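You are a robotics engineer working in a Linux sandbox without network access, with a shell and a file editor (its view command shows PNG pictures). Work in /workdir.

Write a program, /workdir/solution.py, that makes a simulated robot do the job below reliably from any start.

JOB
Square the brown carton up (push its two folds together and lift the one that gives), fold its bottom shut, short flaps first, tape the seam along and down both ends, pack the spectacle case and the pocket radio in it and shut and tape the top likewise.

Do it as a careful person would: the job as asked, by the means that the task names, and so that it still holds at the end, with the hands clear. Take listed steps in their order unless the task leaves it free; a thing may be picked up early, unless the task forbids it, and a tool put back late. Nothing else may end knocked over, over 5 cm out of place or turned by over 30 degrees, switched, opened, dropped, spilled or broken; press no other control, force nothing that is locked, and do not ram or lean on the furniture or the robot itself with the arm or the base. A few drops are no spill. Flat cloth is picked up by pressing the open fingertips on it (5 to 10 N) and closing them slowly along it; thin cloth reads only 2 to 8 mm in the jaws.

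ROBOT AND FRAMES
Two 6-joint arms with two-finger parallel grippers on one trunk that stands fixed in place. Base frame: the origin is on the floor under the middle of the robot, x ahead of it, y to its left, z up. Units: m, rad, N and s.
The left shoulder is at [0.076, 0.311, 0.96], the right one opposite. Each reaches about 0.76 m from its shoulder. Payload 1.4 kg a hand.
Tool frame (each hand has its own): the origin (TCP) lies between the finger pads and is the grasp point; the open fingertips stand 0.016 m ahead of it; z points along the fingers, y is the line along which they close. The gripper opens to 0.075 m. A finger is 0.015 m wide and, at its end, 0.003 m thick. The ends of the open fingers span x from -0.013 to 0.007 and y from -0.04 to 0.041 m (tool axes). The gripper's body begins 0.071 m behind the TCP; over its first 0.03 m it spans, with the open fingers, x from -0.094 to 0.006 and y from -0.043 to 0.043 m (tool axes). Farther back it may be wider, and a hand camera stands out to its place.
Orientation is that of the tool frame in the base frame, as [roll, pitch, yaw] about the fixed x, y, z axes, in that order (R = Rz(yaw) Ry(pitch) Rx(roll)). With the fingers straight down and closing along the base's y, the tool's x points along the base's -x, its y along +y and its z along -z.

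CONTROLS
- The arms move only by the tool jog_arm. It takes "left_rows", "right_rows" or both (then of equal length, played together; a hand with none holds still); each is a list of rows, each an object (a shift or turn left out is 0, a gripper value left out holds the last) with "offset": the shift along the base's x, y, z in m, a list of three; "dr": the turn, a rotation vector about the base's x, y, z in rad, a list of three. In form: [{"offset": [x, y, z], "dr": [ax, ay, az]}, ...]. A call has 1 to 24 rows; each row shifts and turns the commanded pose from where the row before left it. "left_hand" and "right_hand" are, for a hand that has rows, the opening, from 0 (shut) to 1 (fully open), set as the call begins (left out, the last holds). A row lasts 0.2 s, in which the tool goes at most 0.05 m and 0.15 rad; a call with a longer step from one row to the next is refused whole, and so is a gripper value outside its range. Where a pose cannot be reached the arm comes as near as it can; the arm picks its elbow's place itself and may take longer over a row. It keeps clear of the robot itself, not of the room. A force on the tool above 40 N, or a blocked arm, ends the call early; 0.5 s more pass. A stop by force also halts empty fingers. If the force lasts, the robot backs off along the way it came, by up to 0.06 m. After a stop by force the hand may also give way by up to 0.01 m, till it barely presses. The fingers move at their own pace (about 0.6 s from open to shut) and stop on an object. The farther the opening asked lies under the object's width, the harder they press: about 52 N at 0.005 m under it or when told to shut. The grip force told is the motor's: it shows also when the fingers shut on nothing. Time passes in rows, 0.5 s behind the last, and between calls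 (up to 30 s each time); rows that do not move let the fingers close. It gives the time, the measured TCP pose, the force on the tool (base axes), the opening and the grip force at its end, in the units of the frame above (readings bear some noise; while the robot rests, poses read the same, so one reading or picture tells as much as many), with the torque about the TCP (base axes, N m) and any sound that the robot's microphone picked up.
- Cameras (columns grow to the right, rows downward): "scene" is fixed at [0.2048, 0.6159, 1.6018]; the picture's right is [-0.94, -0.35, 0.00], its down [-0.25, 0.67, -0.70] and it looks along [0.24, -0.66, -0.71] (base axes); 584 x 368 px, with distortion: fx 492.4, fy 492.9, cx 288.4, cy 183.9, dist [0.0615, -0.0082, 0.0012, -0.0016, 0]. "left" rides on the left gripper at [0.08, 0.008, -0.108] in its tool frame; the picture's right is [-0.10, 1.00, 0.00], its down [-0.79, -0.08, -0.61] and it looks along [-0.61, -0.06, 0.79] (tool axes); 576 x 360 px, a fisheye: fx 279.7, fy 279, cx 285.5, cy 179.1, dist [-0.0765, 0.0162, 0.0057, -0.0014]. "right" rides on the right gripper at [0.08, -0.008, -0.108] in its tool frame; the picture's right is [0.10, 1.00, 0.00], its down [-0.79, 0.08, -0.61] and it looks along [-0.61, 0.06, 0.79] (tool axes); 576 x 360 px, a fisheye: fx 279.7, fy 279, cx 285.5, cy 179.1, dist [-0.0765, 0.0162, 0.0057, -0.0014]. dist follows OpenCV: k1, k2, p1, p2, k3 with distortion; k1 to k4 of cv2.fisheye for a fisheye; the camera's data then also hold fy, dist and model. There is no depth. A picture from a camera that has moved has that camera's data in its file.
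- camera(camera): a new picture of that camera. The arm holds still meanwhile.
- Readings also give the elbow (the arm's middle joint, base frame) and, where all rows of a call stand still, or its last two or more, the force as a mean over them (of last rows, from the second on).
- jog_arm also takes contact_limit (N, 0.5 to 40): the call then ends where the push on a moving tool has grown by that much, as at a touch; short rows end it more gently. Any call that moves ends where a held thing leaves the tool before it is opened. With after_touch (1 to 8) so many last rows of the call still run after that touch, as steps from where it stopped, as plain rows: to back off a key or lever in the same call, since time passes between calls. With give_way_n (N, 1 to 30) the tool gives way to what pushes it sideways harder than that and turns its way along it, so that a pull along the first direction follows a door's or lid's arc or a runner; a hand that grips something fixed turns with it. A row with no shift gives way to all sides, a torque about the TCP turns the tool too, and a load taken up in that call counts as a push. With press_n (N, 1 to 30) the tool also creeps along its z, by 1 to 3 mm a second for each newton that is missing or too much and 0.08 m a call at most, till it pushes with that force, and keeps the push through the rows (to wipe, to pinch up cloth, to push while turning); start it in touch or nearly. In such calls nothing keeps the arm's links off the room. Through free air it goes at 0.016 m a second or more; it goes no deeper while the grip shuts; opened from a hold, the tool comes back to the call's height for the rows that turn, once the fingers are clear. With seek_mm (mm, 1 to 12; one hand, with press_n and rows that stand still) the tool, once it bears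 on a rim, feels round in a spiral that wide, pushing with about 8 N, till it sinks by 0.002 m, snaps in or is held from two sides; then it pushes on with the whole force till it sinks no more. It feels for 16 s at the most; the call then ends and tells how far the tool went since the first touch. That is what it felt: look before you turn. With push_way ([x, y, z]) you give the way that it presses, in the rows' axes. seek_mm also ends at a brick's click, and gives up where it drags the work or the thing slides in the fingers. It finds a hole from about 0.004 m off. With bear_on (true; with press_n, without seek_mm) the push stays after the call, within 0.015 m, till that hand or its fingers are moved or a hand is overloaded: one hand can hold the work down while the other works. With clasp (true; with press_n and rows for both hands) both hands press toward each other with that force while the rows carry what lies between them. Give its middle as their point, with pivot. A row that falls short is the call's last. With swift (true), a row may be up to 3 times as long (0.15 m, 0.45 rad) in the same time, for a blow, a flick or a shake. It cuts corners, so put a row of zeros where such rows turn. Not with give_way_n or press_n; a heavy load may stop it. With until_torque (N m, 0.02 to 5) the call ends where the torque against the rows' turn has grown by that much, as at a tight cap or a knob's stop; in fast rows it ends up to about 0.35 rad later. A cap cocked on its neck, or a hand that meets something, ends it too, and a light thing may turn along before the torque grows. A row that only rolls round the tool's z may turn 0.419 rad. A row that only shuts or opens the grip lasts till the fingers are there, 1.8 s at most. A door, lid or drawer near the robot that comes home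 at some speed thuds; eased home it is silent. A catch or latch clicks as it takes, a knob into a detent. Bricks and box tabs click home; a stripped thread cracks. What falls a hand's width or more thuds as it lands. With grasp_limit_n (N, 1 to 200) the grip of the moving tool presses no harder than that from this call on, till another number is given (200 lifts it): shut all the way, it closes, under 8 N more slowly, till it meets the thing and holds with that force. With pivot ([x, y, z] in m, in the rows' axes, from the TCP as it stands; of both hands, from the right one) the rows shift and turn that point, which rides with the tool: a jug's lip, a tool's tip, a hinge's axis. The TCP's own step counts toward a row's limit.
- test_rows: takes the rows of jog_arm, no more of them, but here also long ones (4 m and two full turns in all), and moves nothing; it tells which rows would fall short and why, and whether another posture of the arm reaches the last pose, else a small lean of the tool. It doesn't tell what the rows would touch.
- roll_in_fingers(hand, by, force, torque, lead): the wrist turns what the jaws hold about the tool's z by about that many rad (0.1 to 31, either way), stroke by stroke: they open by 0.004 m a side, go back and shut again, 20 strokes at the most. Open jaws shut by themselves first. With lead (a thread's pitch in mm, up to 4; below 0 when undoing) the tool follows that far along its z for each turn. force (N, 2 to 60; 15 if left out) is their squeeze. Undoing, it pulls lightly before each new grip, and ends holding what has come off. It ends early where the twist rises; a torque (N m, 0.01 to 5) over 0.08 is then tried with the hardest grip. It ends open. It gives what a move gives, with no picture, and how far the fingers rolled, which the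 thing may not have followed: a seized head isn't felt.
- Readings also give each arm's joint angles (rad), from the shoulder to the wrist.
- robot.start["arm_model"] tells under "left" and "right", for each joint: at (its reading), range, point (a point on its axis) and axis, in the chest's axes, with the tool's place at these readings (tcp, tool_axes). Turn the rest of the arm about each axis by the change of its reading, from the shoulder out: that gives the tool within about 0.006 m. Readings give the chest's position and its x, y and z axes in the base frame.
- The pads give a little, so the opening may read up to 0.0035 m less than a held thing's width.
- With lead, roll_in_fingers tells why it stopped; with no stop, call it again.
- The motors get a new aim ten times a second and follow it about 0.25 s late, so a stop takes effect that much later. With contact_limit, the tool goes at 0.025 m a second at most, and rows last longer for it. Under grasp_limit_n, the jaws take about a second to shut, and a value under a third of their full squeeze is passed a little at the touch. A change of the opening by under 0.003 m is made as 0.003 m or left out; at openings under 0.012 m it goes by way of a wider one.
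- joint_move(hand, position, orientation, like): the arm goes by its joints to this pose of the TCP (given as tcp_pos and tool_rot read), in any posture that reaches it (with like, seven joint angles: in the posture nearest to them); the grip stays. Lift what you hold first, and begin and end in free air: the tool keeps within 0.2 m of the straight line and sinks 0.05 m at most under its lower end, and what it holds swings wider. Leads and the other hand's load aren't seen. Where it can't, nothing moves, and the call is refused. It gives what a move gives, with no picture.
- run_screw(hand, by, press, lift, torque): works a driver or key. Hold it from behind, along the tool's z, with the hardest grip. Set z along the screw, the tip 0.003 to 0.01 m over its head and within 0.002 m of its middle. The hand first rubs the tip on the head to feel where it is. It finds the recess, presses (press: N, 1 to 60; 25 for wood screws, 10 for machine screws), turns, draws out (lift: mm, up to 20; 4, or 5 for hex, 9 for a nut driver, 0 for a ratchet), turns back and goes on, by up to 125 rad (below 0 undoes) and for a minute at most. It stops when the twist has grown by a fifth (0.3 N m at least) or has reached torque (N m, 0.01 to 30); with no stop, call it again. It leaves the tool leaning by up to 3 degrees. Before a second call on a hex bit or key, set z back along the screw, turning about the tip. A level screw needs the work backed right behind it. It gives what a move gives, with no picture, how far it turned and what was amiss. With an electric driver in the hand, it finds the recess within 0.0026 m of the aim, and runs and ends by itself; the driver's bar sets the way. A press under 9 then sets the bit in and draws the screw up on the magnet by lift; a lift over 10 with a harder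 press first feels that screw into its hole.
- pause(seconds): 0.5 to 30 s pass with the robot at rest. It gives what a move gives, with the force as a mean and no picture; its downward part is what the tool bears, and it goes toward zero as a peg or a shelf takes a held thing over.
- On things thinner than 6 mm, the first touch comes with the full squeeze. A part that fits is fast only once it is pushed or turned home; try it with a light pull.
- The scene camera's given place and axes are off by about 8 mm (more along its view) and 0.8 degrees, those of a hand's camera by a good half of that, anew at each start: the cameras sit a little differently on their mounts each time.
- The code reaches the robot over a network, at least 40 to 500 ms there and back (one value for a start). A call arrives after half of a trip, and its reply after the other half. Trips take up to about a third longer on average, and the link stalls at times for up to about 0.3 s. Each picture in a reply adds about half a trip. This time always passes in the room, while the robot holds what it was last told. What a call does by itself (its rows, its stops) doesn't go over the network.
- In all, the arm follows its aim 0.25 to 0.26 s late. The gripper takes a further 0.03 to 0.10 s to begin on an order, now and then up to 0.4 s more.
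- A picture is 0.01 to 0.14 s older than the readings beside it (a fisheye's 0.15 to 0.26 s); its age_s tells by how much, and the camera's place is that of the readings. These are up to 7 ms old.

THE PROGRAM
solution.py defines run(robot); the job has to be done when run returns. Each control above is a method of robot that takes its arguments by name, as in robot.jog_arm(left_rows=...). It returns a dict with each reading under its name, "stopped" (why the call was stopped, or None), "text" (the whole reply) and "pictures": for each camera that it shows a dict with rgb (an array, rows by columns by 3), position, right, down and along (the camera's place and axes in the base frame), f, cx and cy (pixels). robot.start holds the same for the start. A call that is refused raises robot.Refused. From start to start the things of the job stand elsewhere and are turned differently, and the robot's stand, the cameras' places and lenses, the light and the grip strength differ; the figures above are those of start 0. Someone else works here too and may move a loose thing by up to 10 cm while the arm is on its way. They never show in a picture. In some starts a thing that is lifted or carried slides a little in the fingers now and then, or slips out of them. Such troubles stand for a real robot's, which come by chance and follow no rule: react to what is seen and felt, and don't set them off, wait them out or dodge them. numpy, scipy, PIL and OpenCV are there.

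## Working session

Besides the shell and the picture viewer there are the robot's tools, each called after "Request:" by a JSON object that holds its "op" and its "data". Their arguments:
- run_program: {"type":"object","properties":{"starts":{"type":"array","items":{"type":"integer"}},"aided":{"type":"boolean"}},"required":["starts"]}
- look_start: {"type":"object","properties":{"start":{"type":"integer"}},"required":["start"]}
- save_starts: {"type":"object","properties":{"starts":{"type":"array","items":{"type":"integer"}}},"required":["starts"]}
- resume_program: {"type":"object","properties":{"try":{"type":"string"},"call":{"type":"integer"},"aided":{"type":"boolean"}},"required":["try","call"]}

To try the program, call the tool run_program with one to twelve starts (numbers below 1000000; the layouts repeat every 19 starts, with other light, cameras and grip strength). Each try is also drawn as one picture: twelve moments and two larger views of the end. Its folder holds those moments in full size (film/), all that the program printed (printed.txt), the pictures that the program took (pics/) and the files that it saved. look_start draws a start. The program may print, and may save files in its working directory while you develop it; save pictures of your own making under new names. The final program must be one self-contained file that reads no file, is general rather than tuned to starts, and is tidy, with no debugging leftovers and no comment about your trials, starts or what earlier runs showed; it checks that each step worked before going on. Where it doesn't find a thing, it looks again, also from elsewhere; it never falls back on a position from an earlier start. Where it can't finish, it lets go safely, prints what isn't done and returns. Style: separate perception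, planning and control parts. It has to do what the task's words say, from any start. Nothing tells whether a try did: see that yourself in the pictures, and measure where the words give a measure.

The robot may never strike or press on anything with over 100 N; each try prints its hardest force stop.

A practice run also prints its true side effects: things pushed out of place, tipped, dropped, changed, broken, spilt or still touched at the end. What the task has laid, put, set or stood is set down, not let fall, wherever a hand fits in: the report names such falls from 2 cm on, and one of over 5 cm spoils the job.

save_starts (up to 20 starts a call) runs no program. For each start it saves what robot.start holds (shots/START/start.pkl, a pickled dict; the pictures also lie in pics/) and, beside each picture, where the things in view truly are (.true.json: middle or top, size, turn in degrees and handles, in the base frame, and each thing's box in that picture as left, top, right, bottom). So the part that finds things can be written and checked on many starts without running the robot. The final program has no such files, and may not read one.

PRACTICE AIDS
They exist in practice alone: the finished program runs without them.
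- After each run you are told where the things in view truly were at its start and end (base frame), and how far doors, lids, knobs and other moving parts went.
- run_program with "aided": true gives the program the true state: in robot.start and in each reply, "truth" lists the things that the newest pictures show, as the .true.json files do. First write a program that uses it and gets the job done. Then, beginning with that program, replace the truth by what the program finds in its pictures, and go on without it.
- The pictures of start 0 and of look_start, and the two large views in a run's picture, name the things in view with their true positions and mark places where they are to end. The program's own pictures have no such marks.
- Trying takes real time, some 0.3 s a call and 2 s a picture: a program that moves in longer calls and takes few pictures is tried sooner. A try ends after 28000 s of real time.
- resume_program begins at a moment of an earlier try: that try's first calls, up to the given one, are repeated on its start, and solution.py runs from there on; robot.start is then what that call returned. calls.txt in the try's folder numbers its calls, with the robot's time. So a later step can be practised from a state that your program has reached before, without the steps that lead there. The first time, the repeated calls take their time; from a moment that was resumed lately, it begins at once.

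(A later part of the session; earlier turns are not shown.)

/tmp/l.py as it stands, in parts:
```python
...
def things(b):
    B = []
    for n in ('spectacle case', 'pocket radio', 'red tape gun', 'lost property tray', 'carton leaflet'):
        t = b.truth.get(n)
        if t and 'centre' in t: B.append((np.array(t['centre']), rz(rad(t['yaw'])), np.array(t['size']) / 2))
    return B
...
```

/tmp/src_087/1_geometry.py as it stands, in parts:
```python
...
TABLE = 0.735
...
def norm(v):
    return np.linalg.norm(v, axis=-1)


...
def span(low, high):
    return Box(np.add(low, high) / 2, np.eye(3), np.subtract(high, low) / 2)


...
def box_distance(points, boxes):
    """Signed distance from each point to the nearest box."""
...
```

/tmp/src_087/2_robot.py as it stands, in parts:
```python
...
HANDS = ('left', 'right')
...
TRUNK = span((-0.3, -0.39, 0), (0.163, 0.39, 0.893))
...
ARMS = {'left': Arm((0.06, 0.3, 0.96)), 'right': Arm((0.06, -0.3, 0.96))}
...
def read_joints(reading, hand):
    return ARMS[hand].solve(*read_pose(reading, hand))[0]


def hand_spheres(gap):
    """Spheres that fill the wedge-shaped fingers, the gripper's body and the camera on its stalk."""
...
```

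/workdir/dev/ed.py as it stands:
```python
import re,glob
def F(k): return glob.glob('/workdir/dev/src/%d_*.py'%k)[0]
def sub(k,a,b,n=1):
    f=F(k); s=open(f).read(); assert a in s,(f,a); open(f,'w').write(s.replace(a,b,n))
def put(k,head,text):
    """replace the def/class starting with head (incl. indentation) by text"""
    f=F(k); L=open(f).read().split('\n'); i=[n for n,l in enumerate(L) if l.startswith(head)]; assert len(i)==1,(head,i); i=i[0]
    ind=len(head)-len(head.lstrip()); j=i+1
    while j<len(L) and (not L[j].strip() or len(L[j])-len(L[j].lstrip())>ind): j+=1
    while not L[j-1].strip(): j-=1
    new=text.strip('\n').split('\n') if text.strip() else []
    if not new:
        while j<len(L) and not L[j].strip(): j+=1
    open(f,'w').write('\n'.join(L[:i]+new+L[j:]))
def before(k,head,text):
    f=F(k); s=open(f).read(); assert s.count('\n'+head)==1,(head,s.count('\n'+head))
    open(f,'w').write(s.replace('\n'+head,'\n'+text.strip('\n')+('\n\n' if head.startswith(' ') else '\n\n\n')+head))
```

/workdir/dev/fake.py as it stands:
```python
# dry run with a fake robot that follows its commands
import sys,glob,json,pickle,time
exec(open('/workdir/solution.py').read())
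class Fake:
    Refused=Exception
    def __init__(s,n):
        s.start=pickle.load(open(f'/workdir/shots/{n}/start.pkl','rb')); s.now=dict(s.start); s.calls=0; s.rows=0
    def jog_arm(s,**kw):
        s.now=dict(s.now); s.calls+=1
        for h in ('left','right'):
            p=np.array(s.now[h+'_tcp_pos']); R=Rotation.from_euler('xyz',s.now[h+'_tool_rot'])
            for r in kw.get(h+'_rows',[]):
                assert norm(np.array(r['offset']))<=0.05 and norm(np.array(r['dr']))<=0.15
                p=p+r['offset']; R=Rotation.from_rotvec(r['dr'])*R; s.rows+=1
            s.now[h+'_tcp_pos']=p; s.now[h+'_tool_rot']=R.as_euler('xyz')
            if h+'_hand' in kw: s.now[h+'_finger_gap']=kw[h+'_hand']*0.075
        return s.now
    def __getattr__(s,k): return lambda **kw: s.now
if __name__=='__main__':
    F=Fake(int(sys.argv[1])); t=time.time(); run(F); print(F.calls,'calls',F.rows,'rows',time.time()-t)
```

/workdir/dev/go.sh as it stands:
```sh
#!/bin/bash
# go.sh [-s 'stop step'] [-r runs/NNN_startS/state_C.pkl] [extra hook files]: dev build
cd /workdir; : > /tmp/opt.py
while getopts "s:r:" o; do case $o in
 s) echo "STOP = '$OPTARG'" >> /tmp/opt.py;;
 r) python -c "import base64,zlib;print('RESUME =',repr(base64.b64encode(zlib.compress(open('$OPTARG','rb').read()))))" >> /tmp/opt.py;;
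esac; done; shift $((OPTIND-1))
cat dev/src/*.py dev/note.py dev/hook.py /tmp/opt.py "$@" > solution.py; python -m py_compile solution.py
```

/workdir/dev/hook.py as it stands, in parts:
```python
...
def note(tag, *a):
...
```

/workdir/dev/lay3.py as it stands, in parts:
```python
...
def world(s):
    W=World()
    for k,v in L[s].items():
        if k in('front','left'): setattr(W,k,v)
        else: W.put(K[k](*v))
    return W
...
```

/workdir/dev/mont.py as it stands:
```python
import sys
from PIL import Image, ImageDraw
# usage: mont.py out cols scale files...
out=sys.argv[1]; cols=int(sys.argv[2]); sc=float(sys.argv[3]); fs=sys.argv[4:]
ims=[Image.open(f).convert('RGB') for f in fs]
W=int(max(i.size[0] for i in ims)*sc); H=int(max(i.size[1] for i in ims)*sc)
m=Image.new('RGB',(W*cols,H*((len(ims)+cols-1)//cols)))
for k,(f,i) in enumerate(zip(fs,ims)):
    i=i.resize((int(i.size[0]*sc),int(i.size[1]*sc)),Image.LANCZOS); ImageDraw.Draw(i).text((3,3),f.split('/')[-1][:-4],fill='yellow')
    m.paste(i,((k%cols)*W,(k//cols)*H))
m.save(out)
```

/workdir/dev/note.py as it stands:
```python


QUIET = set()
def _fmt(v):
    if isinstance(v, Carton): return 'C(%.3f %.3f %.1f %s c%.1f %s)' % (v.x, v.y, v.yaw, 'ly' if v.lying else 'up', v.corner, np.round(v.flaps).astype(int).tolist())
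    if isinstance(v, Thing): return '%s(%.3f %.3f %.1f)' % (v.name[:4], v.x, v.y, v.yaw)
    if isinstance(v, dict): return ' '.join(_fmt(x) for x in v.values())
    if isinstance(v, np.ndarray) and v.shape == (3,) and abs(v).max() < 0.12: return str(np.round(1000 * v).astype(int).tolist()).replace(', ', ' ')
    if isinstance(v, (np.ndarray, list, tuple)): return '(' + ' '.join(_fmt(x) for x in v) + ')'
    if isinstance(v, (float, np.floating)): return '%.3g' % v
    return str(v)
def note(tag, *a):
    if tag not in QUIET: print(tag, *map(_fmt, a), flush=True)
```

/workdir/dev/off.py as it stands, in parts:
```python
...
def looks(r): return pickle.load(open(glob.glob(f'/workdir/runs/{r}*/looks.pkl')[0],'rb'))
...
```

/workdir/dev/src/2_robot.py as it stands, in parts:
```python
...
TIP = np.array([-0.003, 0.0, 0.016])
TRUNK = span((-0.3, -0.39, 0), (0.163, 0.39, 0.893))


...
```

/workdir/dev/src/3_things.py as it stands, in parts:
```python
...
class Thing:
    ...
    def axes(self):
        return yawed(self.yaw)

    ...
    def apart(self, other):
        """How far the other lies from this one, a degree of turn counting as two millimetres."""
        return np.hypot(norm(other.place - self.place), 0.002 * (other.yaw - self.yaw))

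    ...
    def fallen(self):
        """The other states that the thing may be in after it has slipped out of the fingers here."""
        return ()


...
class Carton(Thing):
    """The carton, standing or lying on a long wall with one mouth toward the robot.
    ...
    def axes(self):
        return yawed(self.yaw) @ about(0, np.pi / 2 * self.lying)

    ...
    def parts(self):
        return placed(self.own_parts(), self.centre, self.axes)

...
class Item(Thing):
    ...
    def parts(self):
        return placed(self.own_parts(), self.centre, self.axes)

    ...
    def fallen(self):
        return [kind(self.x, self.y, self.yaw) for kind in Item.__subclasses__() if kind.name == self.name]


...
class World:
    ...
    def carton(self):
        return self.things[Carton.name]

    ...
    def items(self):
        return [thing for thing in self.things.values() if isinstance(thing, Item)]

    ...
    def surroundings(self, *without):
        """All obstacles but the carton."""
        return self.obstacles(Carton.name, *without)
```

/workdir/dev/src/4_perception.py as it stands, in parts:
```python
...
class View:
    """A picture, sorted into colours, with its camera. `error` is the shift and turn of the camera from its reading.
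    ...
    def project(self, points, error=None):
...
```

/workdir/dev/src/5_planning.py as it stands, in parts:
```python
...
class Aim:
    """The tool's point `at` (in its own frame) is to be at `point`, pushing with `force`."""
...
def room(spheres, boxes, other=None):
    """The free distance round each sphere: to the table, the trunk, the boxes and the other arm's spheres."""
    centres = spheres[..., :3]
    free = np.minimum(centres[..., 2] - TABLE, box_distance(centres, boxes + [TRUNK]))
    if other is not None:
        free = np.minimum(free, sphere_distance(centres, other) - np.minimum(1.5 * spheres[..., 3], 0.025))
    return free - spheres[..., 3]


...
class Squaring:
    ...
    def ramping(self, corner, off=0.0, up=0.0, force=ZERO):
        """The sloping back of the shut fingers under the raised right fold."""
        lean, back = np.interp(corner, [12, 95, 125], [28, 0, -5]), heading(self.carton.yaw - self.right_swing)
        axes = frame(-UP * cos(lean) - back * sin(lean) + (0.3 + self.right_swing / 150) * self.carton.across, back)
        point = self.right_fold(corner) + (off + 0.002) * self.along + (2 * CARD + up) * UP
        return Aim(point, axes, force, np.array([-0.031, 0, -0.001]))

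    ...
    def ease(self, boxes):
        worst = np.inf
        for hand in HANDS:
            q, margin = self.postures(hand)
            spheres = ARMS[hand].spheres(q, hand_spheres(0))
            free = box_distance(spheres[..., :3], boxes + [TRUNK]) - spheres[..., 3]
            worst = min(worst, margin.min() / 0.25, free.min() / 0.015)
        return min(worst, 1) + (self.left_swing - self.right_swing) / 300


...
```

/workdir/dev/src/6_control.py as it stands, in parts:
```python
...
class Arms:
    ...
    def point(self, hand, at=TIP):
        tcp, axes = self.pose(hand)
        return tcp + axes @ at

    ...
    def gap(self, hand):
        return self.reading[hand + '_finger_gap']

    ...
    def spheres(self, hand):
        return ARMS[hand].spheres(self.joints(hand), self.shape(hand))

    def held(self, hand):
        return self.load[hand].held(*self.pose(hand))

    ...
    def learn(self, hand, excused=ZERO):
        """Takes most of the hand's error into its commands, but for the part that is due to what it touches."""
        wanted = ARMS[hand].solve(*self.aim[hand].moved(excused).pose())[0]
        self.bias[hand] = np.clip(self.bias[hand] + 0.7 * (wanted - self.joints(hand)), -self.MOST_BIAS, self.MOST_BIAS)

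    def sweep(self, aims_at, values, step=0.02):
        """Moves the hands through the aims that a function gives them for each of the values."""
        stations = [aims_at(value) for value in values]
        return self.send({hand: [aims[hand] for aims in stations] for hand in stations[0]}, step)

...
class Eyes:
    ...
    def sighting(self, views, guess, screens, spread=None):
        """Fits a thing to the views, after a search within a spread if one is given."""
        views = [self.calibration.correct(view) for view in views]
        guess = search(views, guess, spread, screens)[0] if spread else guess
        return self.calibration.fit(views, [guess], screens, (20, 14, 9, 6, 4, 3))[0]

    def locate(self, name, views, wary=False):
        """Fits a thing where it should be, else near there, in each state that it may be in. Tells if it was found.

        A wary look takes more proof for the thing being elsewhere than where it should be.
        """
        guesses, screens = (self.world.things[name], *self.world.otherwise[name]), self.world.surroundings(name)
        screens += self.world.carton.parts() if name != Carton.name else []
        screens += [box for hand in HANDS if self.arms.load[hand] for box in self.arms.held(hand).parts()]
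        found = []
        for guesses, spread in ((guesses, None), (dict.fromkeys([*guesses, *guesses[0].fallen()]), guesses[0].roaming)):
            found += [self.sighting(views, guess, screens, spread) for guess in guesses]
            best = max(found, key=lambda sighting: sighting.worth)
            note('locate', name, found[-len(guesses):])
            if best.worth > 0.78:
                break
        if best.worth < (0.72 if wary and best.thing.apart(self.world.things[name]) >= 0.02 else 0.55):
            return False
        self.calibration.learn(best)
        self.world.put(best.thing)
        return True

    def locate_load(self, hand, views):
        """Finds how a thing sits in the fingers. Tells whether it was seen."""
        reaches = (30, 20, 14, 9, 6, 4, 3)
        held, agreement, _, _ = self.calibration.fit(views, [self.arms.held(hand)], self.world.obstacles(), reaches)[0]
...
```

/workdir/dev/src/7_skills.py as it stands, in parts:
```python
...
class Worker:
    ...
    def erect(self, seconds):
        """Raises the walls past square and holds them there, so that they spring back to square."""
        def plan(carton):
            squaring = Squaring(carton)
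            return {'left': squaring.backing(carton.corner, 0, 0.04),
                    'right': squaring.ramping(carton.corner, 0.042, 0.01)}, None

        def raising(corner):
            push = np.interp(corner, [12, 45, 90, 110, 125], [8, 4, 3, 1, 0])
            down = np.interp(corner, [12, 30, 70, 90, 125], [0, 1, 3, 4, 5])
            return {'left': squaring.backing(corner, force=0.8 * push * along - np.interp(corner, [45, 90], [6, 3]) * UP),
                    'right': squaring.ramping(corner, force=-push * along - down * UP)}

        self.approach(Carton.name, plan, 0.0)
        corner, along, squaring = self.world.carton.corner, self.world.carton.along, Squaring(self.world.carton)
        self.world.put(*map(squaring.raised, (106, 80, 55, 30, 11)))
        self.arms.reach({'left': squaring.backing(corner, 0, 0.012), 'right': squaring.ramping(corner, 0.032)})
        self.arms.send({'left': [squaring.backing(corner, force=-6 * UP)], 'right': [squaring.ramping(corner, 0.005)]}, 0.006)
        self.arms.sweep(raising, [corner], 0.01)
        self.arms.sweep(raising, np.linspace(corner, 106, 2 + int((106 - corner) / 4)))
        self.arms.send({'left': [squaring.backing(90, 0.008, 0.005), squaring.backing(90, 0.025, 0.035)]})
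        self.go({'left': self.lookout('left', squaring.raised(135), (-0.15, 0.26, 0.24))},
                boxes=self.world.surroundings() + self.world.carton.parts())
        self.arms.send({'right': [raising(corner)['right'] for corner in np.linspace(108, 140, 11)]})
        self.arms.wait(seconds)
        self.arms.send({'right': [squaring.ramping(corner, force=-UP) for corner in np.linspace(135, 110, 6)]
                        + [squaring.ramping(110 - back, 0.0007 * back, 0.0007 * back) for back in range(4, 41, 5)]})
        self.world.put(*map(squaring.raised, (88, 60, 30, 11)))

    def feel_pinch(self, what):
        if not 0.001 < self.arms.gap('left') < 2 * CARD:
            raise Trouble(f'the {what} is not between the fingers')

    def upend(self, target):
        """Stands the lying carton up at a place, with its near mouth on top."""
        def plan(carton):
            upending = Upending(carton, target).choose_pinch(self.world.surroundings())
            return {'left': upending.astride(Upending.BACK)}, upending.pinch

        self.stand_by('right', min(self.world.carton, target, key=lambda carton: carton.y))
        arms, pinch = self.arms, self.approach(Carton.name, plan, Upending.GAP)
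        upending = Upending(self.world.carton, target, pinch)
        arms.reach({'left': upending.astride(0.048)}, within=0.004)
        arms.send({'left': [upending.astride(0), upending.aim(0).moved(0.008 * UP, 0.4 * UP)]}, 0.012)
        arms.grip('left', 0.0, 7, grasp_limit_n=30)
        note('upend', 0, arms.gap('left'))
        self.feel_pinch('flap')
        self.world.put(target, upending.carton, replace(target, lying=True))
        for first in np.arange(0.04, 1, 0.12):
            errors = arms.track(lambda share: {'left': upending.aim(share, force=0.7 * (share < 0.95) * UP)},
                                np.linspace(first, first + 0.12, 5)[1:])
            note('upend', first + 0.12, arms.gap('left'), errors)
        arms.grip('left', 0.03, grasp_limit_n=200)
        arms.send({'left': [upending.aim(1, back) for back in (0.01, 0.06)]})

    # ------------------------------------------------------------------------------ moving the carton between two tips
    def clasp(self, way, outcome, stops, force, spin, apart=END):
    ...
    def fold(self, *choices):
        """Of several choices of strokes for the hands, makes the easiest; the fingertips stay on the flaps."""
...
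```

View /tmp/v.png

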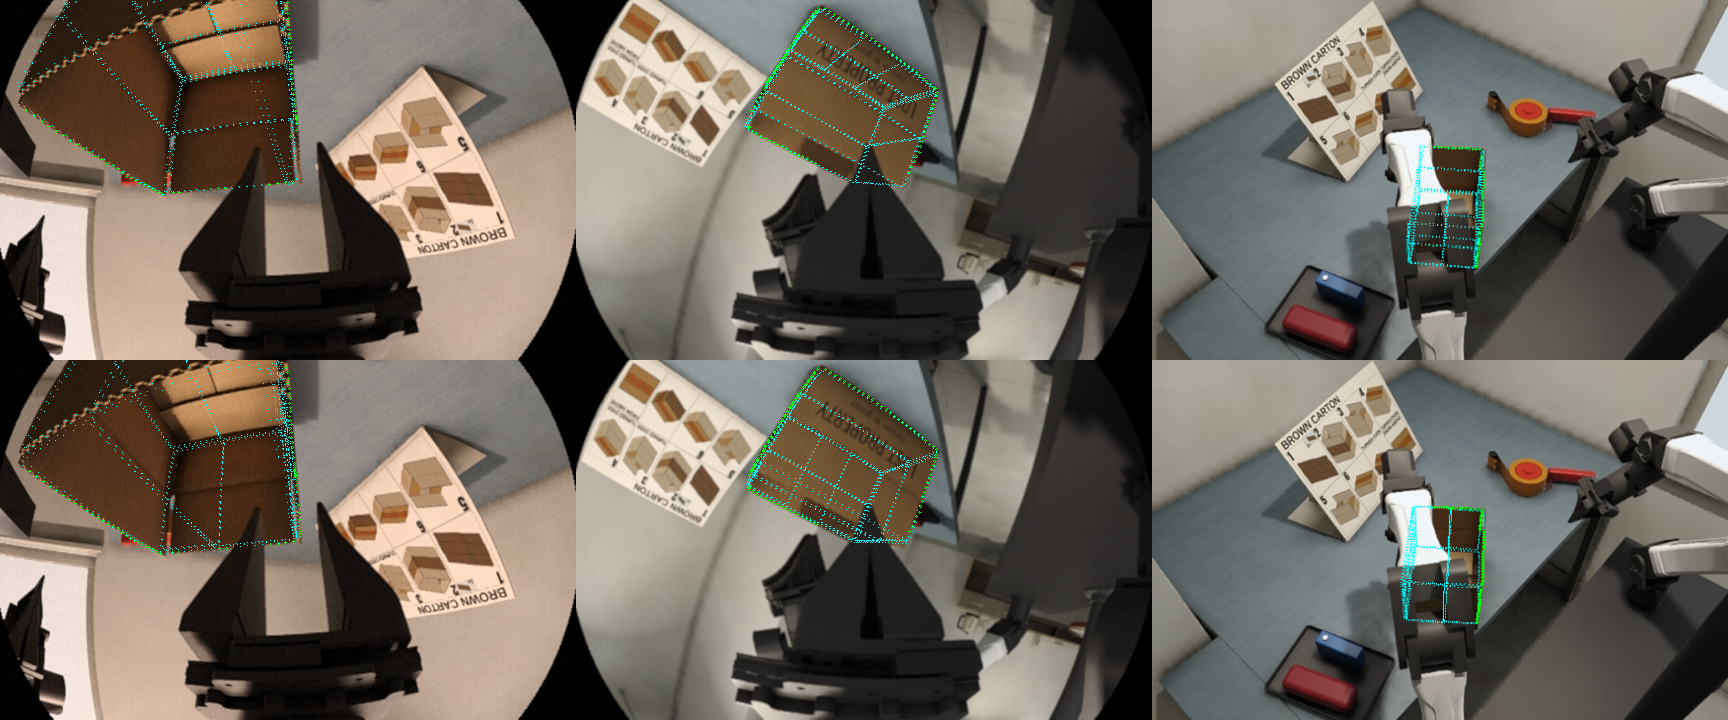

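```bash
cd /workdir/dev; cat > /tmp/e.py <<'E'
from ed import *
put(6,'    def locate(self','''    def locate(self, name, views, wary=False):
        """Fits a thing where it should be, else near there, in each state that it may be in. Tells if it was found.

        It takes more proof that the thing has another side up; in a wary look also that it is elsewhere.
        """
        def credit(sighting):
            return sighting.worth + 0.06 * (sighting.thing.axes[2] @ expected.axes[2] > 0.7)

        expected, screens, found = self.world.things[name], self.world.surroundings(name), []
        screens += self.world.carton.parts() if name != Carton.name else []
        screens += [box for hand in HANDS if self.arms.load[hand] for box in self.arms.held(hand).parts()]
        states = (expected, *self.world.otherwise[name])
        for guesses, spread in ((states, None), (dict.fromkeys([*states, *expected.fallen()]), expected.roaming)):
            found += [self.sighting(views, guess, screens, spread) for guess in guesses]
            best = max(found, key=credit)
            note('locate', name, found[-len(guesses):])
            if best.worth > 0.78:
                break
        if best.worth < (0.72 if wary and best.thing.apart(expected) >= 0.02 else 0.55):
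            return False
        self.calibration.learn(best)
        self.world.put(best.thing)
        return True
''')
sub(7,'''            note('upend', first + 0.12, arms.gap('left'), errors)
''','''            note('upend', first + 0.12, arms.gap('left'), errors)
        self.feel_pinch('flap')
        if norm(errors['left']) < 0.012:
            self.world.put(target)
''')
sub(5,'''        """The sloping back of the shut fingers under the raised right fold."""''','''        """The sloping back of the shut fingers against the raised right fold, their tips clear of the table."""''')
sub(5,'''        return Aim(point, axes, force, np.array([-0.031, 0, -0.001]))''','''        point[2] = max(point[2], TABLE + 0.032)
        return Aim(point, axes, force, np.array([-0.031, 0, -0.001]))''')
sub(7,"        self.arms.sweep(raising, [corner], 0.01)","        self.arms.sweep(raising, [corner], 0.0045)")
E
PYTHONPATH=. python /tmp/e.py; cd ..; cat dev/at.py dev/h_at.py | cut -c1-200; python dev/at.py 100_start46 47 'squaring the carton up' && dev/go.sh -r /tmp/state_at.pkl -s 'standing it' dev/h_at.py
```

```text
"""at.py RUN CALL STEP: writes /tmp/state_at.pkl, the state at the last look up to that call (hands relaxed on resuming)."""
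import sys, pickle, glob, re
run, call, step = sys.argv[1], int(sys.argv[2]), sys.argv[3]
c = max(k for k in (int(re.findall(r'state_(\d+)', f)[0]) for f in glob.glob(f'runs/{run}/state_*.pkl')) if k <= call)
S = pickle.load(open(f'runs/{run}/state_{c}.pkl', 'rb'))
L = [l for l in pickle.load(open(f'runs/{run}/looks.pkl', 'rb')) if l['call'] <= call][-1]
S['job']['world'], S['arms']['calibration'], S['call'], S['step'] = L['world'], L['cal'], call, step
pickle.dump(S, open('/tmp/state_at.pkl', 'wb')); print(c, L['call'], L['name'])
_init_at = Job.__init__
def init_at(self, robot):
    _init_at(self, robot)
    for hand in HANDS:
        self.arms.relax(hand); self.arms.bias[hand] = np.zeros(6); self.arms.aim[hand] = Aim(*self.arms.pose(hand), at=ZERO)
Job.__init__ = init_at
6 47 carton
```

Request:
{"op": "resume_program", "data": {"try": "100_start46", "call": 47, "aided": true}}

```text
start 46: the program ran to its end; ended at 120 s after 22 calls; force stops 0; side effects: none; picture: runs/101_start46/film.png
truly, at the start (base frame, m): brown carton middle [0.479, 0.015, 0.737], turned -93.0 degrees; spectacle case middle [0.58, 0.296, 0.757], turned -105.0 degrees; brown carton inside top [0.44, 0.017, 0.813], turned -93.0 degrees; pocket radio middle [0.556, 0.218, 0.77], turned -19.0 degrees; brown carton back bottom flap middle [0.389, -0.131, 0.746], turned to 0.0 degrees (shut 90.0, open 0.0); brown carton front bottom flap middle [0.396, 0.019, 0.737], turned to 0.0 degrees (shut 90.0, open 0.0); brown carton left bottom flap middle [0.401, 0.054, 0.743], turned to 0.0 degrees (shut 90.0, open 0.0); brown carton back wall middle [0.473, -0.135, 0.746], turned to 178.0 degrees (shut 90.0, open 0.0); brown carton left wall middle [0.481, 0.05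, 0.743], turned to 2.0 degrees (shut 90.0, open 0.0); brown carton back top flap middle [0.556, -0.138, 0.746], turned to 0.0 degrees (shut 90.0, open 0.0); brown carton front top flap middle [0.563, 0.011, 0.737], turned to 0.0 degrees (shut 90.0, open 0.0); brown carton left top flap middle [0.561, 0.047, 0.743], turned to 0.0 degrees (shut 90.0, open 0.0)
truly, at the end (base frame, m): brown carton middle [0.529, -0.071, 0.737], turned -104.0 degrees; spectacle case middle [0.58, 0.296, 0.757], turned -105.0 degrees; pocket radio middle [0.556, 0.218, 0.77], turned -19.0 degrees; brown carton right wall middle [0.502, -0.181, 0.814], turned to 89.3 degrees (shut 90.0, open 0.0); brown carton right top flap middle [0.579, -0.2, 0.813], turned to -0.0 degrees (shut 90.0, open 0.0); brown carton right bottom flap middle [0.424, -0.161, 0.813], turned to -0.0 degrees (shut 90.0, open 0.0); brown carton left bottom flap middle [0.478, 0.056, 0.814], turned to 0.0 degrees (shut 90.0, open 0.0); brown carton back bottom flap middle [0.447, -0.053, 0.89], turned to 0.0 degrees (shut 90.0, open 0.0); brown carton left wall middle [0.556, 0.036, 0.814], turned to 89.3 degrees (shut 90.0, open 0.0); brown carton back wall middle [0.529, -0.073, 0.89], turned to 90.7 degrees (shut 90.0, open 0.0); red tape gun middle [0.519, -0.489, 0.764], turned -15.0 degrees; brown carton back top flap middle [0.61, -0.093, 0.89], turned to 0.0 degrees (shut 90.0, open 0.0); brown carton left top flap middle [0.634, 0.017, 0.814], turned to 0.0 degrees (shut 90.0, open 0.0); brown carton front top flap middle [0.61, -0.092, 0.737], turned to 0.0 degrees (shut 90.0, open 0.0); brown carton front bottom flap middle [0.448, -0.051, 0.737], turned to 0.1 degrees (shut 90.0, open 0.0); lost property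 tray middle [0.568, 0.258, 0.742], turned -107.0 degrees
truly, parts that move: brown carton back bottom flap turns from 90 (shut) to 0 (open) degrees: 0 at the start, 0 to 0 on the way, 0 at the end; brown carton front bottom flap turns from 90 (shut) to 0 (open) degrees: 0 at the start, 0 to 0.1 on the way, 0.1 at the end; brown carton left bottom flap turns from 90 (shut) to 0 (open) degrees: 0 at the start, 0 to 0 on the way, 0 at the end; brown carton back wall turns from 90 (shut) to 0 (open) degrees: 178 at the start, 45 to 178 on the way, 90.7 at the end; brown carton left wall turns from 90 (shut) to 0 (open) degrees: 2 at the start, 2 to 135 on the way, 89.3 at the end; brown carton back top flap turns from 90 (shut) to 0 (open) degrees: 0 at the start, 0 to 0 on the way, 0 at the end; brown carton front top flap turns from 90 (shut) to 0 (open) degrees: 0 at the start, 0 to 0 on the way, 0 at the end; brown carton left top flap turns from 90 (shut) to 0 (open) degrees: 0 at the start, 0 to 0 on the way, 0 at the end
#49 squaring the #69 standing it  end #69 t=120 cpu=3
```

```bash
cd /workdir; grep -l "robot's body" runs/0[89]*/detail.txt runs/1*/detail.txt | paste -sd' '; cat > solution.py <<'E'
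import numpy as np
def run(robot):
    r=robot.start
    print([(r[h+'_tcp_pos'], r[h+'_tool_rot'], r[h+'_finger_gap']) for h in ('left','right')])
    for c in ('scene','left','right'): robot.camera(camera=c)
E
```

```text
runs/096_start83/detail.txt runs/100_start51/detail.txt
```

Request:
{"op": "resume_program", "data": {"try": "100_start51", "call": 207}}

```text
start 51: the program ran to its end; ended at 357 s after 3 calls; force stops 0; side effects: found tray was pushed out of place; picture: runs/102_start51/film.png
truly, at the start (base frame, m): brown carton middle [0.472, -0.227, 0.737], turned -106.0 degrees; spectacle case middle [0.483, 0.152, 0.757], turned -154.0 degrees; brown carton inside top [0.434, -0.216, 0.813], turned -106.0 degrees; pocket radio middle [0.408, 0.119, 0.77], turned -68.0 degrees; brown carton front bottom flap middle [0.391, -0.204, 0.737], turned to 0.0 degrees (shut 90.0, open 0.0); brown carton left bottom flap middle [0.405, -0.171, 0.743], turned to 0.0 degrees (shut 90.0, open 0.0); brown carton back bottom flap middle [0.35, -0.348, 0.746], turned to 0.0 degrees (shut 90.0, open 0.0); brown carton left wall middle [0.482, -0.193, 0.743], turned to 2.0 degrees (shut 90.0, open 0.0); brown carton right bottom flap middle [0.344, -0.382, 0.739], turned to -0.0 degrees (shut 90.0, open 0.0); brown carton back wall middle [0.43, -0.371, 0.746], turned to 178.0 degrees (shut 90.0, open 0.0); brown carton left top flap middle [0.558, -0.215, 0.743], turned to 0.0 degrees (shut 90.0, open 0.0); brown carton front top flap middle [0.552, -0.25, 0.737], turned to 0.0 degrees (shut 90.0, open 0.0); brown carton back top flap middle [0.511, -0.394, 0.746], turned to 0.0 degrees (shut 90.0, open 0.0); lost property tray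 middle [0.446, 0.136, 0.742], turned -156.0 degrees
truly, at the end (base frame, m): brown carton middle [0.363, -0.151, 0.856], turned -36.0 degrees; spectacle case middle [0.475, 0.207, 0.757], turned -163.0 degrees; brown carton inside top [0.408, -0.089, 0.896], turned -36.0 degrees; pocket radio middle [0.396, 0.186, 0.77], turned -77.0 degrees; brown carton right wall middle [0.501, -0.156, 0.856], turned to 87.4 degrees (shut 90.0, open 0.0); brown carton right top flap middle [0.501, -0.156, 0.777], turned to -0.1 degrees (shut 90.0, open 0.0); brown carton right bottom flap middle [0.472, -0.133, 0.894], turned to 95.9 degrees (shut 90.0, open 0.0); brown carton back wall middle [0.458, -0.031, 0.856], turned to 92.6 degrees (shut 90.0, open 0.0); brown carton front top flap middle [0.363, -0.151, 0.773], turned to 0.1 degrees (shut 90.0, open 0.0); brown carton front bottom flap middle [0.375, -0.134, 0.934], turned to 33.0 degrees (shut 90.0, open 0.0); brown carton back top flap middle [0.458, -0.03, 0.773], turned to -0.4 degrees (shut 90.0, open 0.0); brown carton back bottom flap middle [0.446, -0.048, 0.934], turned to 33.6 degrees (shut 90.0, open 0.0); brown carton left bottom flap middle [0.35, -0.049, 0.894], turned to 96.2 degrees (shut 90.0, open 0.0); carton leaflet middle [0.77, -0.27, 0.868], turned -90.0 degrees; brown carton left wall middle [0.32, -0.025, 0.856], turned to 87.4 degrees (shut 90.0, open 0.0); brown carton left top flap middle [0.321, -0.026, 0.777], turned to 1.2 degrees (shut 90.0, open 0.0)
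truly, parts that move: brown carton front bottom flap turns from 90 (shut) to 0 (open) degrees: 0 at the start, -2.5 to 59.6 on the way, 33 at the end; brown carton left bottom flap turns from 90 (shut) to 0 (open) degrees: 0 at the start, 0 to 158.9 on the way, 96.2 at the end; brown carton back bottom flap turns from 90 (shut) to 0 (open) degrees: 0 at the start, -9.6 to 61.4 on the way, 33.6 at the end; brown carton left wall turns from 90 (shut) to 0 (open) degrees: 2 at the start, 2 to 135 on the way, 87.4 at the end; brown carton right bottom flap turns from 90 (shut) to 0 (open) degrees: -0 at the start, -0.1 to 158.5 on the way, 95.9 at the end; brown carton back wall turns from 90 (shut) to 0 (open) degrees: 178 at the start, 45 to 178 on the way, 92.6 at the end; brown carton left top flap turns from 90 (shut) to 0 (open) degrees: 0 at the start, 0 to 2.3 on the way, 1.2 at the end; brown carton front top flap turns from 90 (shut) to 0 (open) degrees: 0 at the start, 0 to 4.9 on the way, 0.1 at the end
[([0.094, -0.0908, 1.0767], [-2.248, -0.278, -2.842], 0.0), ([0.5281, -0.1948, 0.8453], [2.295, 1.042, -2.531], 0.0)]
```

```bash
cd /workdir; python dev/mont.py /tmp/v.png 3 1 runs/102_start51/pics/*scene.png runs/102_start51/pics/*left.png runs/102_start51/pics/*right.png >/dev/null; ls runs/102_start51/pics | paste -sd' '
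```

```text
244_scene.json 244_scene.png 245_left.json 245_left.png 246_right.json 246_right.png
```

View /tmp/v.png

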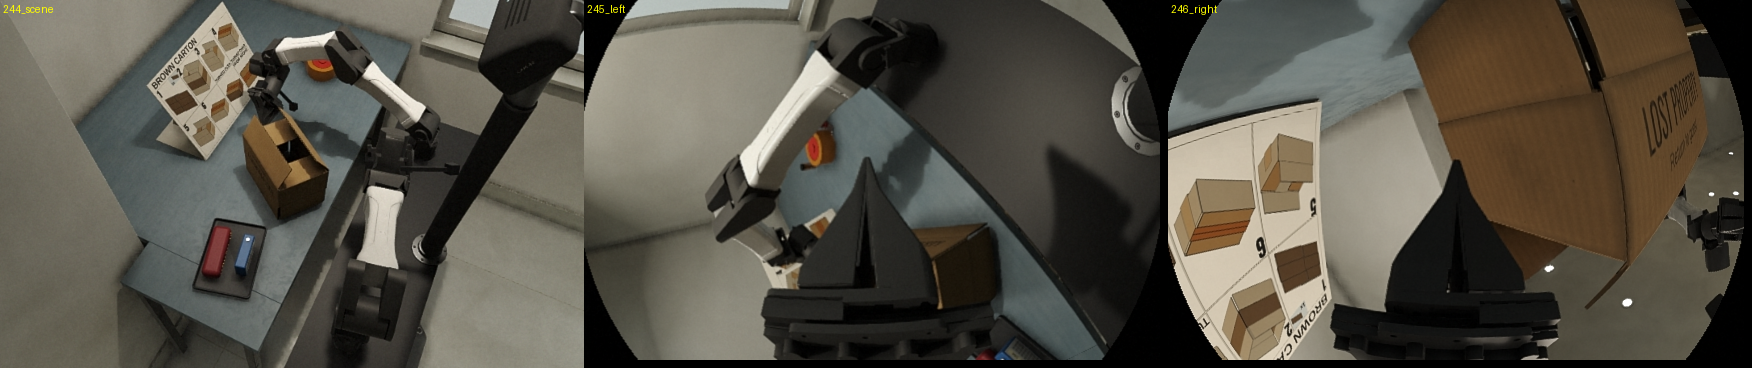

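```bash
cd /workdir; cat > /tmp/m1.py <<'E'
exec(open('dev/off.py').read())
from scipy.optimize import least_squares
d='runs/102_start51/pics/'
def V(n):
    J=json.load(open(d+n+'.json')); J['rgb']=np.array(Image.open(d+n+'.png').convert('RGB')); J.setdefault('f',J.get('fx'))
    return View(n.split('_')[1],J,None,np.array([[9,9,9,.01]]),np.zeros(3))
s,l=V('244_scene'),V('245_left')
p=least_squares(lambda p:np.r_[s.project(p)-[428,248],l.project(p)-[1150-584,110]],[0,0,.9]).x; print('foot',p.round(3))
for px in ((510,110),(490,70),(520,45),(570,40),(480,65)):
    q=least_squares(lambda q:s.project(np.array([q[0],p[1],q[1]]))-px,[0,1.2]).x; print(px,q.round(3))
E
python /tmp/m1.py
```

```text
foot [-0.025  0.011  0.885]
(510, 110) [-0.04   1.391]
(490, 70) [0.013 1.453]
(520, 45) [-0.008  1.507]
(570, 40) [-0.06   1.533]
(480, 65) [0.029 1.457]
```

```bash
cd /workdir/dev; cat > /tmp/e.py <<'E'
from ed import *
sub(2,"TRUNK = span((-0.3, -0.39, 0), (0.163, 0.39, 0.893))\n",
'''TRUNK, MAST = span((-0.3, -0.39, 0), (0.163, 0.39, 0.893)), span((-0.08, -0.05, 0), (0.03, 0.05, 1.7))
BODY = [TRUNK, MAST] + [span((0.0, y - 0.06, 0), (0.12, y + 0.06, 1.03)) for y in (-0.3, 0.3)]
''')
sub(5,"box_distance(centres, boxes + [TRUNK])","box_distance(centres, boxes + BODY)")
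sub(5,"box_distance(spheres[..., :3], boxes + [TRUNK])","box_distance(spheres[..., :3], boxes + BODY)")
sub(5,"to the table, the trunk, the boxes","to the table, the robot's body, the boxes")
E
PYTHONPATH=. python /tmp/e.py; cd ..; cat > /tmp/m2.py <<'E'
exec(open('dev/off.py').read())
m=[]
for r in ('100_start44','100_start49','100_start50','100_start51','100_start52','100_start55','096_start83','095_start64'):
    for l in looks(r):
        rd=l['views'][0]['reading']
        for h in HANDS:
            S=ARMS[h].spheres(read_joints(rd,h),hand_spheres(rd[h+'_finger_gap'])); m.append((round(float((box_distance(S[:,:3],BODY[1:])-S[:,3]).min()),3),r[9:],l['call'],h))
print(sorted(m)[:8])
E
python /tmp/m2.py; dev/go.sh
```

```text
[(-0.044, '51', 214, 'left'), (-0.044, '51', 218, 'left'), (-0.012, '64', 714, 'right'), (0.011, '44', 361, 'right'), (0.011, '44', 378, 'right'), (0.021, '83', 444, 'right'), (0.025, '44', 513, 'left'), (0.028, '64', 551, 'left')]
```

```bash
cd /workdir; cat dev/dry.sh; wc dev/dry.py dev/fake.py; head -c 1500 dev/dry.py
```

```text
#!/bin/bash
cd /workdir/dev; a=(); b=(); i=0; for s in "$@"; do if ((i++%2)); then b+=($s); else a+=($s); fi; done
export OMP_NUM_THREADS=1 OPENBLAS_NUM_THREADS=1
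python dry.py ${a[@]} > /tmp/d1.txt 2>&1 & python dry.py ${b[@]} > /tmp/d2.txt 2>&1; wait
cat /tmp/d1.txt /tmp/d2.txt | sed 's/attitude left /L/; s/attitude right /R/; s/ place//; s/^ *//' | grep -v '^[LR]1\.[0-9]*$' | uniq | tr '\n' ';' | sed 's/=====/\n=====/g'; echo
  69  309 4457 dev/dry.py
  20   65 1056 dev/fake.py
  89  374 5513 total
# dry run with stub eyes: python dry.py starts...
import warnings; warnings.simplefilter('ignore')
import os,sys,glob,json,pickle,time,traceback
for f in sorted(glob.glob('/workdir/dev/src/*.py'))+['/workdir/dev/note.py']: exec(compile(open(f).read(),f,'exec'))
_rj=read_joints; exec(open('/workdir/dev/tru.py').read()); read_joints=_rj
QUIET|={'rim','slide','clasp','fold','roll','gap','pressing','STEP','upend','crease','peek'}
_n=note; STEP=['']
def note(tag,*a):
    if tag=='STEP': STEP[0]=a[0]
    if tag=='TROUBLE': print('TROUBLE',STEP[0][:14],[f.name for f in traceback.extract_tb(a[0].__traceback__)[2:]]); raise SystemError(str(a[0]))
    v=a[1] if tag in('attitude','place') else min(a[1]) if tag=='strokes' else max(a[0]) if tag=='packing for' else a[0] if a else 9
    if tag not in QUIET and isinstance(v,float) and v<float(os.environ.get("LOW",0.39)): print('['+STEP[0][:12]+']',tag,*(map(_fmt,a[:2]) if tag!='strokes' else [_fmt(v)]))
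class Fake:
    Refused=KeyError
    def __init__(s,n):
        s.start=pickle.load(open(f'/workdir/shots/{n}/start.pkl','rb')); s.now=dict(s.start); s.width=0.003; s.calls=0; s.rows=0; s.pics=0
    def jog_arm(s,**kw):
        s.now=dict(s.now); s.calls+=1
        for h in ('left','right'):
            p=np.array(s.now[h+'_tcp_pos']); R=Rotation.from_euler('xyz',s.now[h+'_tool_rot'])
            for r in kw.get(h+'_rows',[]):
                assert norm(np.array(r['offset']))<=0.05 and norm(np.array(r['dr']))<=0.15
                p=p+r['off
```

```bash
cd /workdir; grep -n 'locate\|def ' dev/dry.py | cut -c1-170 | tail -12; sed -i 's/def locate(s,name,views)/def locate(s,name,views,wary=False)/; s/def locate(self,name,views)/def locate(self,name,views,wary=False)/; s/def locate(self, name, views)/def locate(self, name, views, wary=False)/' dev/dry.py; LOW=0.1 timeout 560 dev/dry.sh 0 7 | cut -c1-500
```

```text
15:    def __init__(s,n):
17:    def jog_arm(s,**kw):
27:    def __getattr__(s,k): return lambda **kw: s.now
29:def survey_(s,views):
34:def shoot_(s,names=(1,2,3)): s.arms.robot.pics+=len(names); return []
35:Eyes.survey=survey_; Eyes.shoot=shoot_; Eyes.first_views=shoot_; Eyes.locate_load=lambda *a: True; Worker.is_taped=lambda s: s.go({h:s.lookout(h,s.world.carton,(-.17,.
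36:def loc_(s,n,v):
40:Eyes.locate=loc_
42:def roll_(s,*st,**k): _roll(s,*st,**k); return 'snap' if st[0][2]==58 else 'rip'
45:def send_(s,aims,step=0.02,**o):
56:def jog_(s,**kw):
62:def take_(s,hand,grasp,*a):

===== 0;FAIL TypeError("loc_() got an unexpected keyword argument 'wary'") ['persist:206', 'square_up:28', 'open_up:18', 'drag:131', 'approach:83'];4 calls 37 rows 6 pictures 9 s;
===== 7;!! right margin 0.05 cmd 0.05 offset 0.000 travel go survey;FAIL TypeError("loc_() got an unexpected keyword argument 'wary'") ['persist:206', 'make_room:134', 'move_tray:125', 'slide_tray:448', 'approach:83'];3 calls 28 rows 6 pictures 6 s;
```

```bash
cd /workdir; sed -i 's/def loc_(s,n,v):/def loc_(s,n,v,wary=False):/' dev/dry.py; LOW=0.0 timeout 575 dev/dry.sh 0 1 2 3 4 5 6 7 8 9 10 11 12 13 14 15 16 17 18 | sed 's/ calls [0-9]* rows [0-9]* pictures//' | cut -c1-330
```

```text
(no output)
```

```bash
cd /workdir; pgrep -fa dry.py | head -3; wc -l /tmp/d1.txt /tmp/d2.txt; pkill -f dry.py; sed -i 's/python dry.py/python -u dry.py/g' dev/dry.sh; (LOW=0.0 dev/dry.sh 0 1 2 3 4 5 6 7 8 9 10 11 12 13 14 15 16 17 18 > /tmp/dry_all.txt 2>&1 &) ; sleep 570; grep -c ===== /tmp/d1.txt /tmp/d2.txt
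```

```text
  0 /tmp/d1.txt
 29 /tmp/d2.txt
 29 total
/tmp/d1.txt:10
/tmp/d2.txt:9
```

```bash
sleep 45; cat /tmp/dry_all.txt | sed 's/ calls [0-9]* rows [0-9]* pictures//' | cut -c1-300; pgrep -fa dry.py
```

```text
===== 0;The carton is packed and taped.;452 59 s;
===== 2;The carton is packed and taped.;487 62 s;
===== 4;The carton is packed and taped.;485 62 s;
===== 6;!! left margin 0.08 cmd 0.08 offset 0.000 travel go clear_hands;The carton is packed and taped.;449 60 s;
===== 8;The carton is packed and taped.;452 57 s;
===== 10;The carton is packed and taped.;448 59 s;
===== 12;!! right margin 0.05 cmd 0.05 offset 0.000 travel go clear_hands;The carton is packed and taped.;487 63 s;
===== 14;The carton is packed and taped.;463 54 s;
===== 16;The carton is packed and taped.;472 57 s;
===== 18;The carton is packed and taped.;449 58 s;
===== 1;The carton is packed and taped.;484 63 s;
===== 3;The carton is packed and taped.;492 61 s;
===== 5;The carton is packed and taped.;454 60 s;
===== 7;!! right margin 0.05 cmd 0.05 offset 0.000 travel go survey;!! right margin 0.02 cmd 0.02 offset 0.000 travel go clear_hands;The carton is packed and taped.;487 61 s;
===== 9;The carton is packed and taped.;451 58 s;
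===== 11;The carton is packed and taped.;451 61 s;
===== 13;The carton is packed and taped.;486 62 s;
===== 15;The carton is packed and taped.;490 61 s;
===== 17;The carton is packed and taped.;483 59 s;
```

```bash
cd /workdir; cat > dev/lint.py <<'E'
import ast,sys,glob,re
txt={f:open(f).read().split('\n') for f in sorted(glob.glob('/workdir/dev/src/*.py'))}
for f,L in txt.items():
    for i,l in enumerate(L):
        if len(l)>120 and not re.match(r' *note\(',l): print(f[17],i+1,len(l),l.strip())
src='\n'.join(l for L in txt.values() for l in L if not re.match(r' *note\(',l)); T=ast.parse(src)
for fn in ast.walk(T):
    if isinstance(fn,ast.FunctionDef):
        st={n.id for n in ast.walk(fn) if isinstance(n,ast.Name) and isinstance(n.ctx,ast.Store)}|{a.arg for a in fn.args.args}
        ld={n.id for n in ast.walk(fn) if isinstance(n,ast.Name) and isinstance(n.ctx,ast.Load)}
        u=st-ld-{'_','self','cls'}
        if u: print('unused in',fn.name,u)
words=re.findall(r'\w+',src)
from collections import Counter
C=Counter(words)
defs={n.name for n in ast.walk(T) if isinstance(n,(ast.FunctionDef,ast.ClassDef))}|{n.id for n in ast.walk(T) if isinstance(n,ast.Name) and n.id.isupper()}|{n.attr for n in ast.walk(T) if isinstance(n,ast.Attribute) and isinstance(n.ctx,ast.Store)}
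print('once:',[d for d in defs if C[d]<2])
E
python dev/lint.py
```

```text
1 116 121 return (np.abs(ways @ (a.centre - b.centre)) - np.abs(ways @ a.axes) @ a.half - np.abs(ways @ b.axes) @ b.half).max()
3 122 123 return not self.lying and (np.abs((thing.place - self.place) @ self.axes[:, :2]) < (HALF_LENGTH, HALF_WIDTH)).all()
3 187 125 centres = np.vstack([lattice(np.linspace(-length, length, 4), {-width, width}, z) for z in (height, -height - 0.04)])
3 252 123 drawings = on_face(np.add.outer((-0.145, -0.045, 0.055, 0.155), (-0.01, 0.01)).ravel(), (0.055, 0.07, 0.16, 0.175))
4 29 121 'warmth': np.float32(warmth), 'paper': paper, 'black': (grey + table) * ramp(light, -0.45, -1.3),
5 100 121 axes = frame(sight, unit(arm.base - target) * [1, 1, 0] - 0.5 * UP) @ about(2, p[:, 3]) @ about(1, 0.3 + p[:, 4])
5 106 137 return np.minimum(margin / 0.1, 2) + np.minimum(free / 0.045, 1) - 2 * norm(p[:, :3]) - 0.05 * np.abs(p[:, 3]) - 6 * p[:, 4] ** 2
5 130 121 """How well shut fingertips hold on surfaces in these directions: 1 with a flank, below 0 with their slippery end."""
5 168 121 inside = carton.x - world.front - (0.06 if carton.lying or carton.shut else np.abs(hull.axes[0]) @ hull.half - 0.025)
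5 173 123 """The thing at the place that rates best, sought round an x, y and yaw; it stays if that gains less than `content`."""
5 180 121 """The aims that raise the walls of a lying carton. The left fingertips stand on the table, a little way off its left
5 188 121 self.left_fold = carton.place + TABLE * UP - (HALF_LENGTH + HALF_WIDTH * cos(carton.corner) + 0.013) * self.along
5 197 125 return self.left_fold + 2 * (HALF_LENGTH + HALF_WIDTH * cos(corner)) * self.along + 2 * HALF_WIDTH * sin(corner) * UP
5 233 123 aims = [self.prising(0, 0.034), self.prising(14, 0.035), self.ramping(12, 0.04), *map(self.ramping, (50, 90, 135))]
5 247 121 """The nearest place at which the flat carton can be squared and stood up with ease, even if it lies a little off."""
5 333 121 """How the left hand bends a long flap in by its left corner. That takes no push, so the carton stays where it is."""
5 405 121 eases = ease(hand, tcp, np.stack([thing.axes @ axes(skews)] * 3, 1), [boxes] * 3, hand_spheres(self.opening))
5 464 121 """A function that rates rows of holds on the top: the tip's place along and across, its swing, tilt and roll."""
5 470 127 eases = [ease('left', (points + shift - axes @ TIP)[:, None], axes[:, None], [boxes + carton.hull()], shape, other)
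5 531 124 scenes = [boxes + carton.folded({s.wall: s.angle_at(carton, bend) for s in strokes.values()}).parts() for bend in bends]
5 619 125 away = np.hypot(norm(there.place - home.place + 0.075 * (there.along - home.along)), 0.0015 * (there.yaw - home.yaw))
5 630 121 BERTHS = {Case: (0.03, 0.025, 10, 0.038), Radio: (0.042, -0.032, -10, 0.025), FlatRadio: (0.042, -0.034, -16, 0.025)}
5 635 128 self.grasp = Grasp(kind, ahead * heading(turn) + max(kind.half[2] - 0.013, 0.023 - kind.half[2]) * UP, tool(turn, tilt))
5 639 121 stations = ((self.kind.half[0] - 0.093, 0.6, 0.187), (self.along, 0.8, 0.135), (self.along, 1, 2 * CARD + 0.002))
5 681 122 goal = carton.place + carton.axes @ [HALF_LENGTH - item.half[0] + lead, 1.2 * Packing.BERTHS[type(item)][1], start[2]]
6 69 121 moves = [(tcp - last[hand][0], turn_between(last[hand][1], axes)) for hand, (tcp, axes) in zip(paths, poses)]
6 177 124 robot = np.vstack([ARMS[hand].spheres(joints[hand], hand_spheres(reading[hand + '_finger_gap'])) for hand in HANDS])
7 5 121 """The single things that the robot can do at this table. Each looks before it touches and checks what came of it."""
7 116 121 """Slides the flat carton to a place under two fingertips. The pressing arms flex, so they aim a little short."""
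7 186 122 return {'left': squaring.backing(corner, force=0.8 * push * along - np.interp(corner, [45, 90], [6, 3]) * UP),
7 193 126 self.arms.send({'left': [squaring.backing(corner, force=-6 * UP)], 'right': [squaring.ramping(corner, 0.005)]}, 0.006)
7 248 123 points = {hand: [spot(hand, carton, share, apart + off) for share, off in zip(shares, offs)] for hand in HANDS}
7 256 123 return {hand: Aim(spot(hand, carton, share, half + off), axes[hand](share), -side * force * along * (off == 0),
7 318 124 return {hand: Aim(strokes[hand].touch(carton, 0, 0.025)[0], axes[hand](0)) for hand in strokes}, (strokes, axes)
7 331 127 errors = self.arms.sweep(lambda bend: {hand: aim(hand, bend) for hand in strokes}, np.linspace(first, last, 4)[1:])
7 529 126 self.holding['left'] = [seam.pressing(0, -4 * UP), seam.pressing(0.02), seam.pressing(0.03).moved(-0.04 * seam.along)]
7 569 121 self.arms.send({'left': [steadying.moved(ZERO, -force * UP).bearable('left', 0.095) for force in (2, 10)]}, 0.01)
7 589 121 stations = [(low, 28, 4.5), *((low, dip, 3.5) for dip in (36, 44, 52, 58)), (low + 0.012, 60, 2), (-0.02, 62, 1)]
8 80 122 self.fold(*({'left': Stroke(LEFT, side, 157), 'right': Stroke(RIGHT, -0.033, 106, 6)} for side in (-0.04, 0)))
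unused in choose_pinch {'score'}
unused in steadying {'score'}
unused in drag {'errors'}
unused in crease {'errors', 'lag'}
unused in slide_tray {'errors'}
once: []
```

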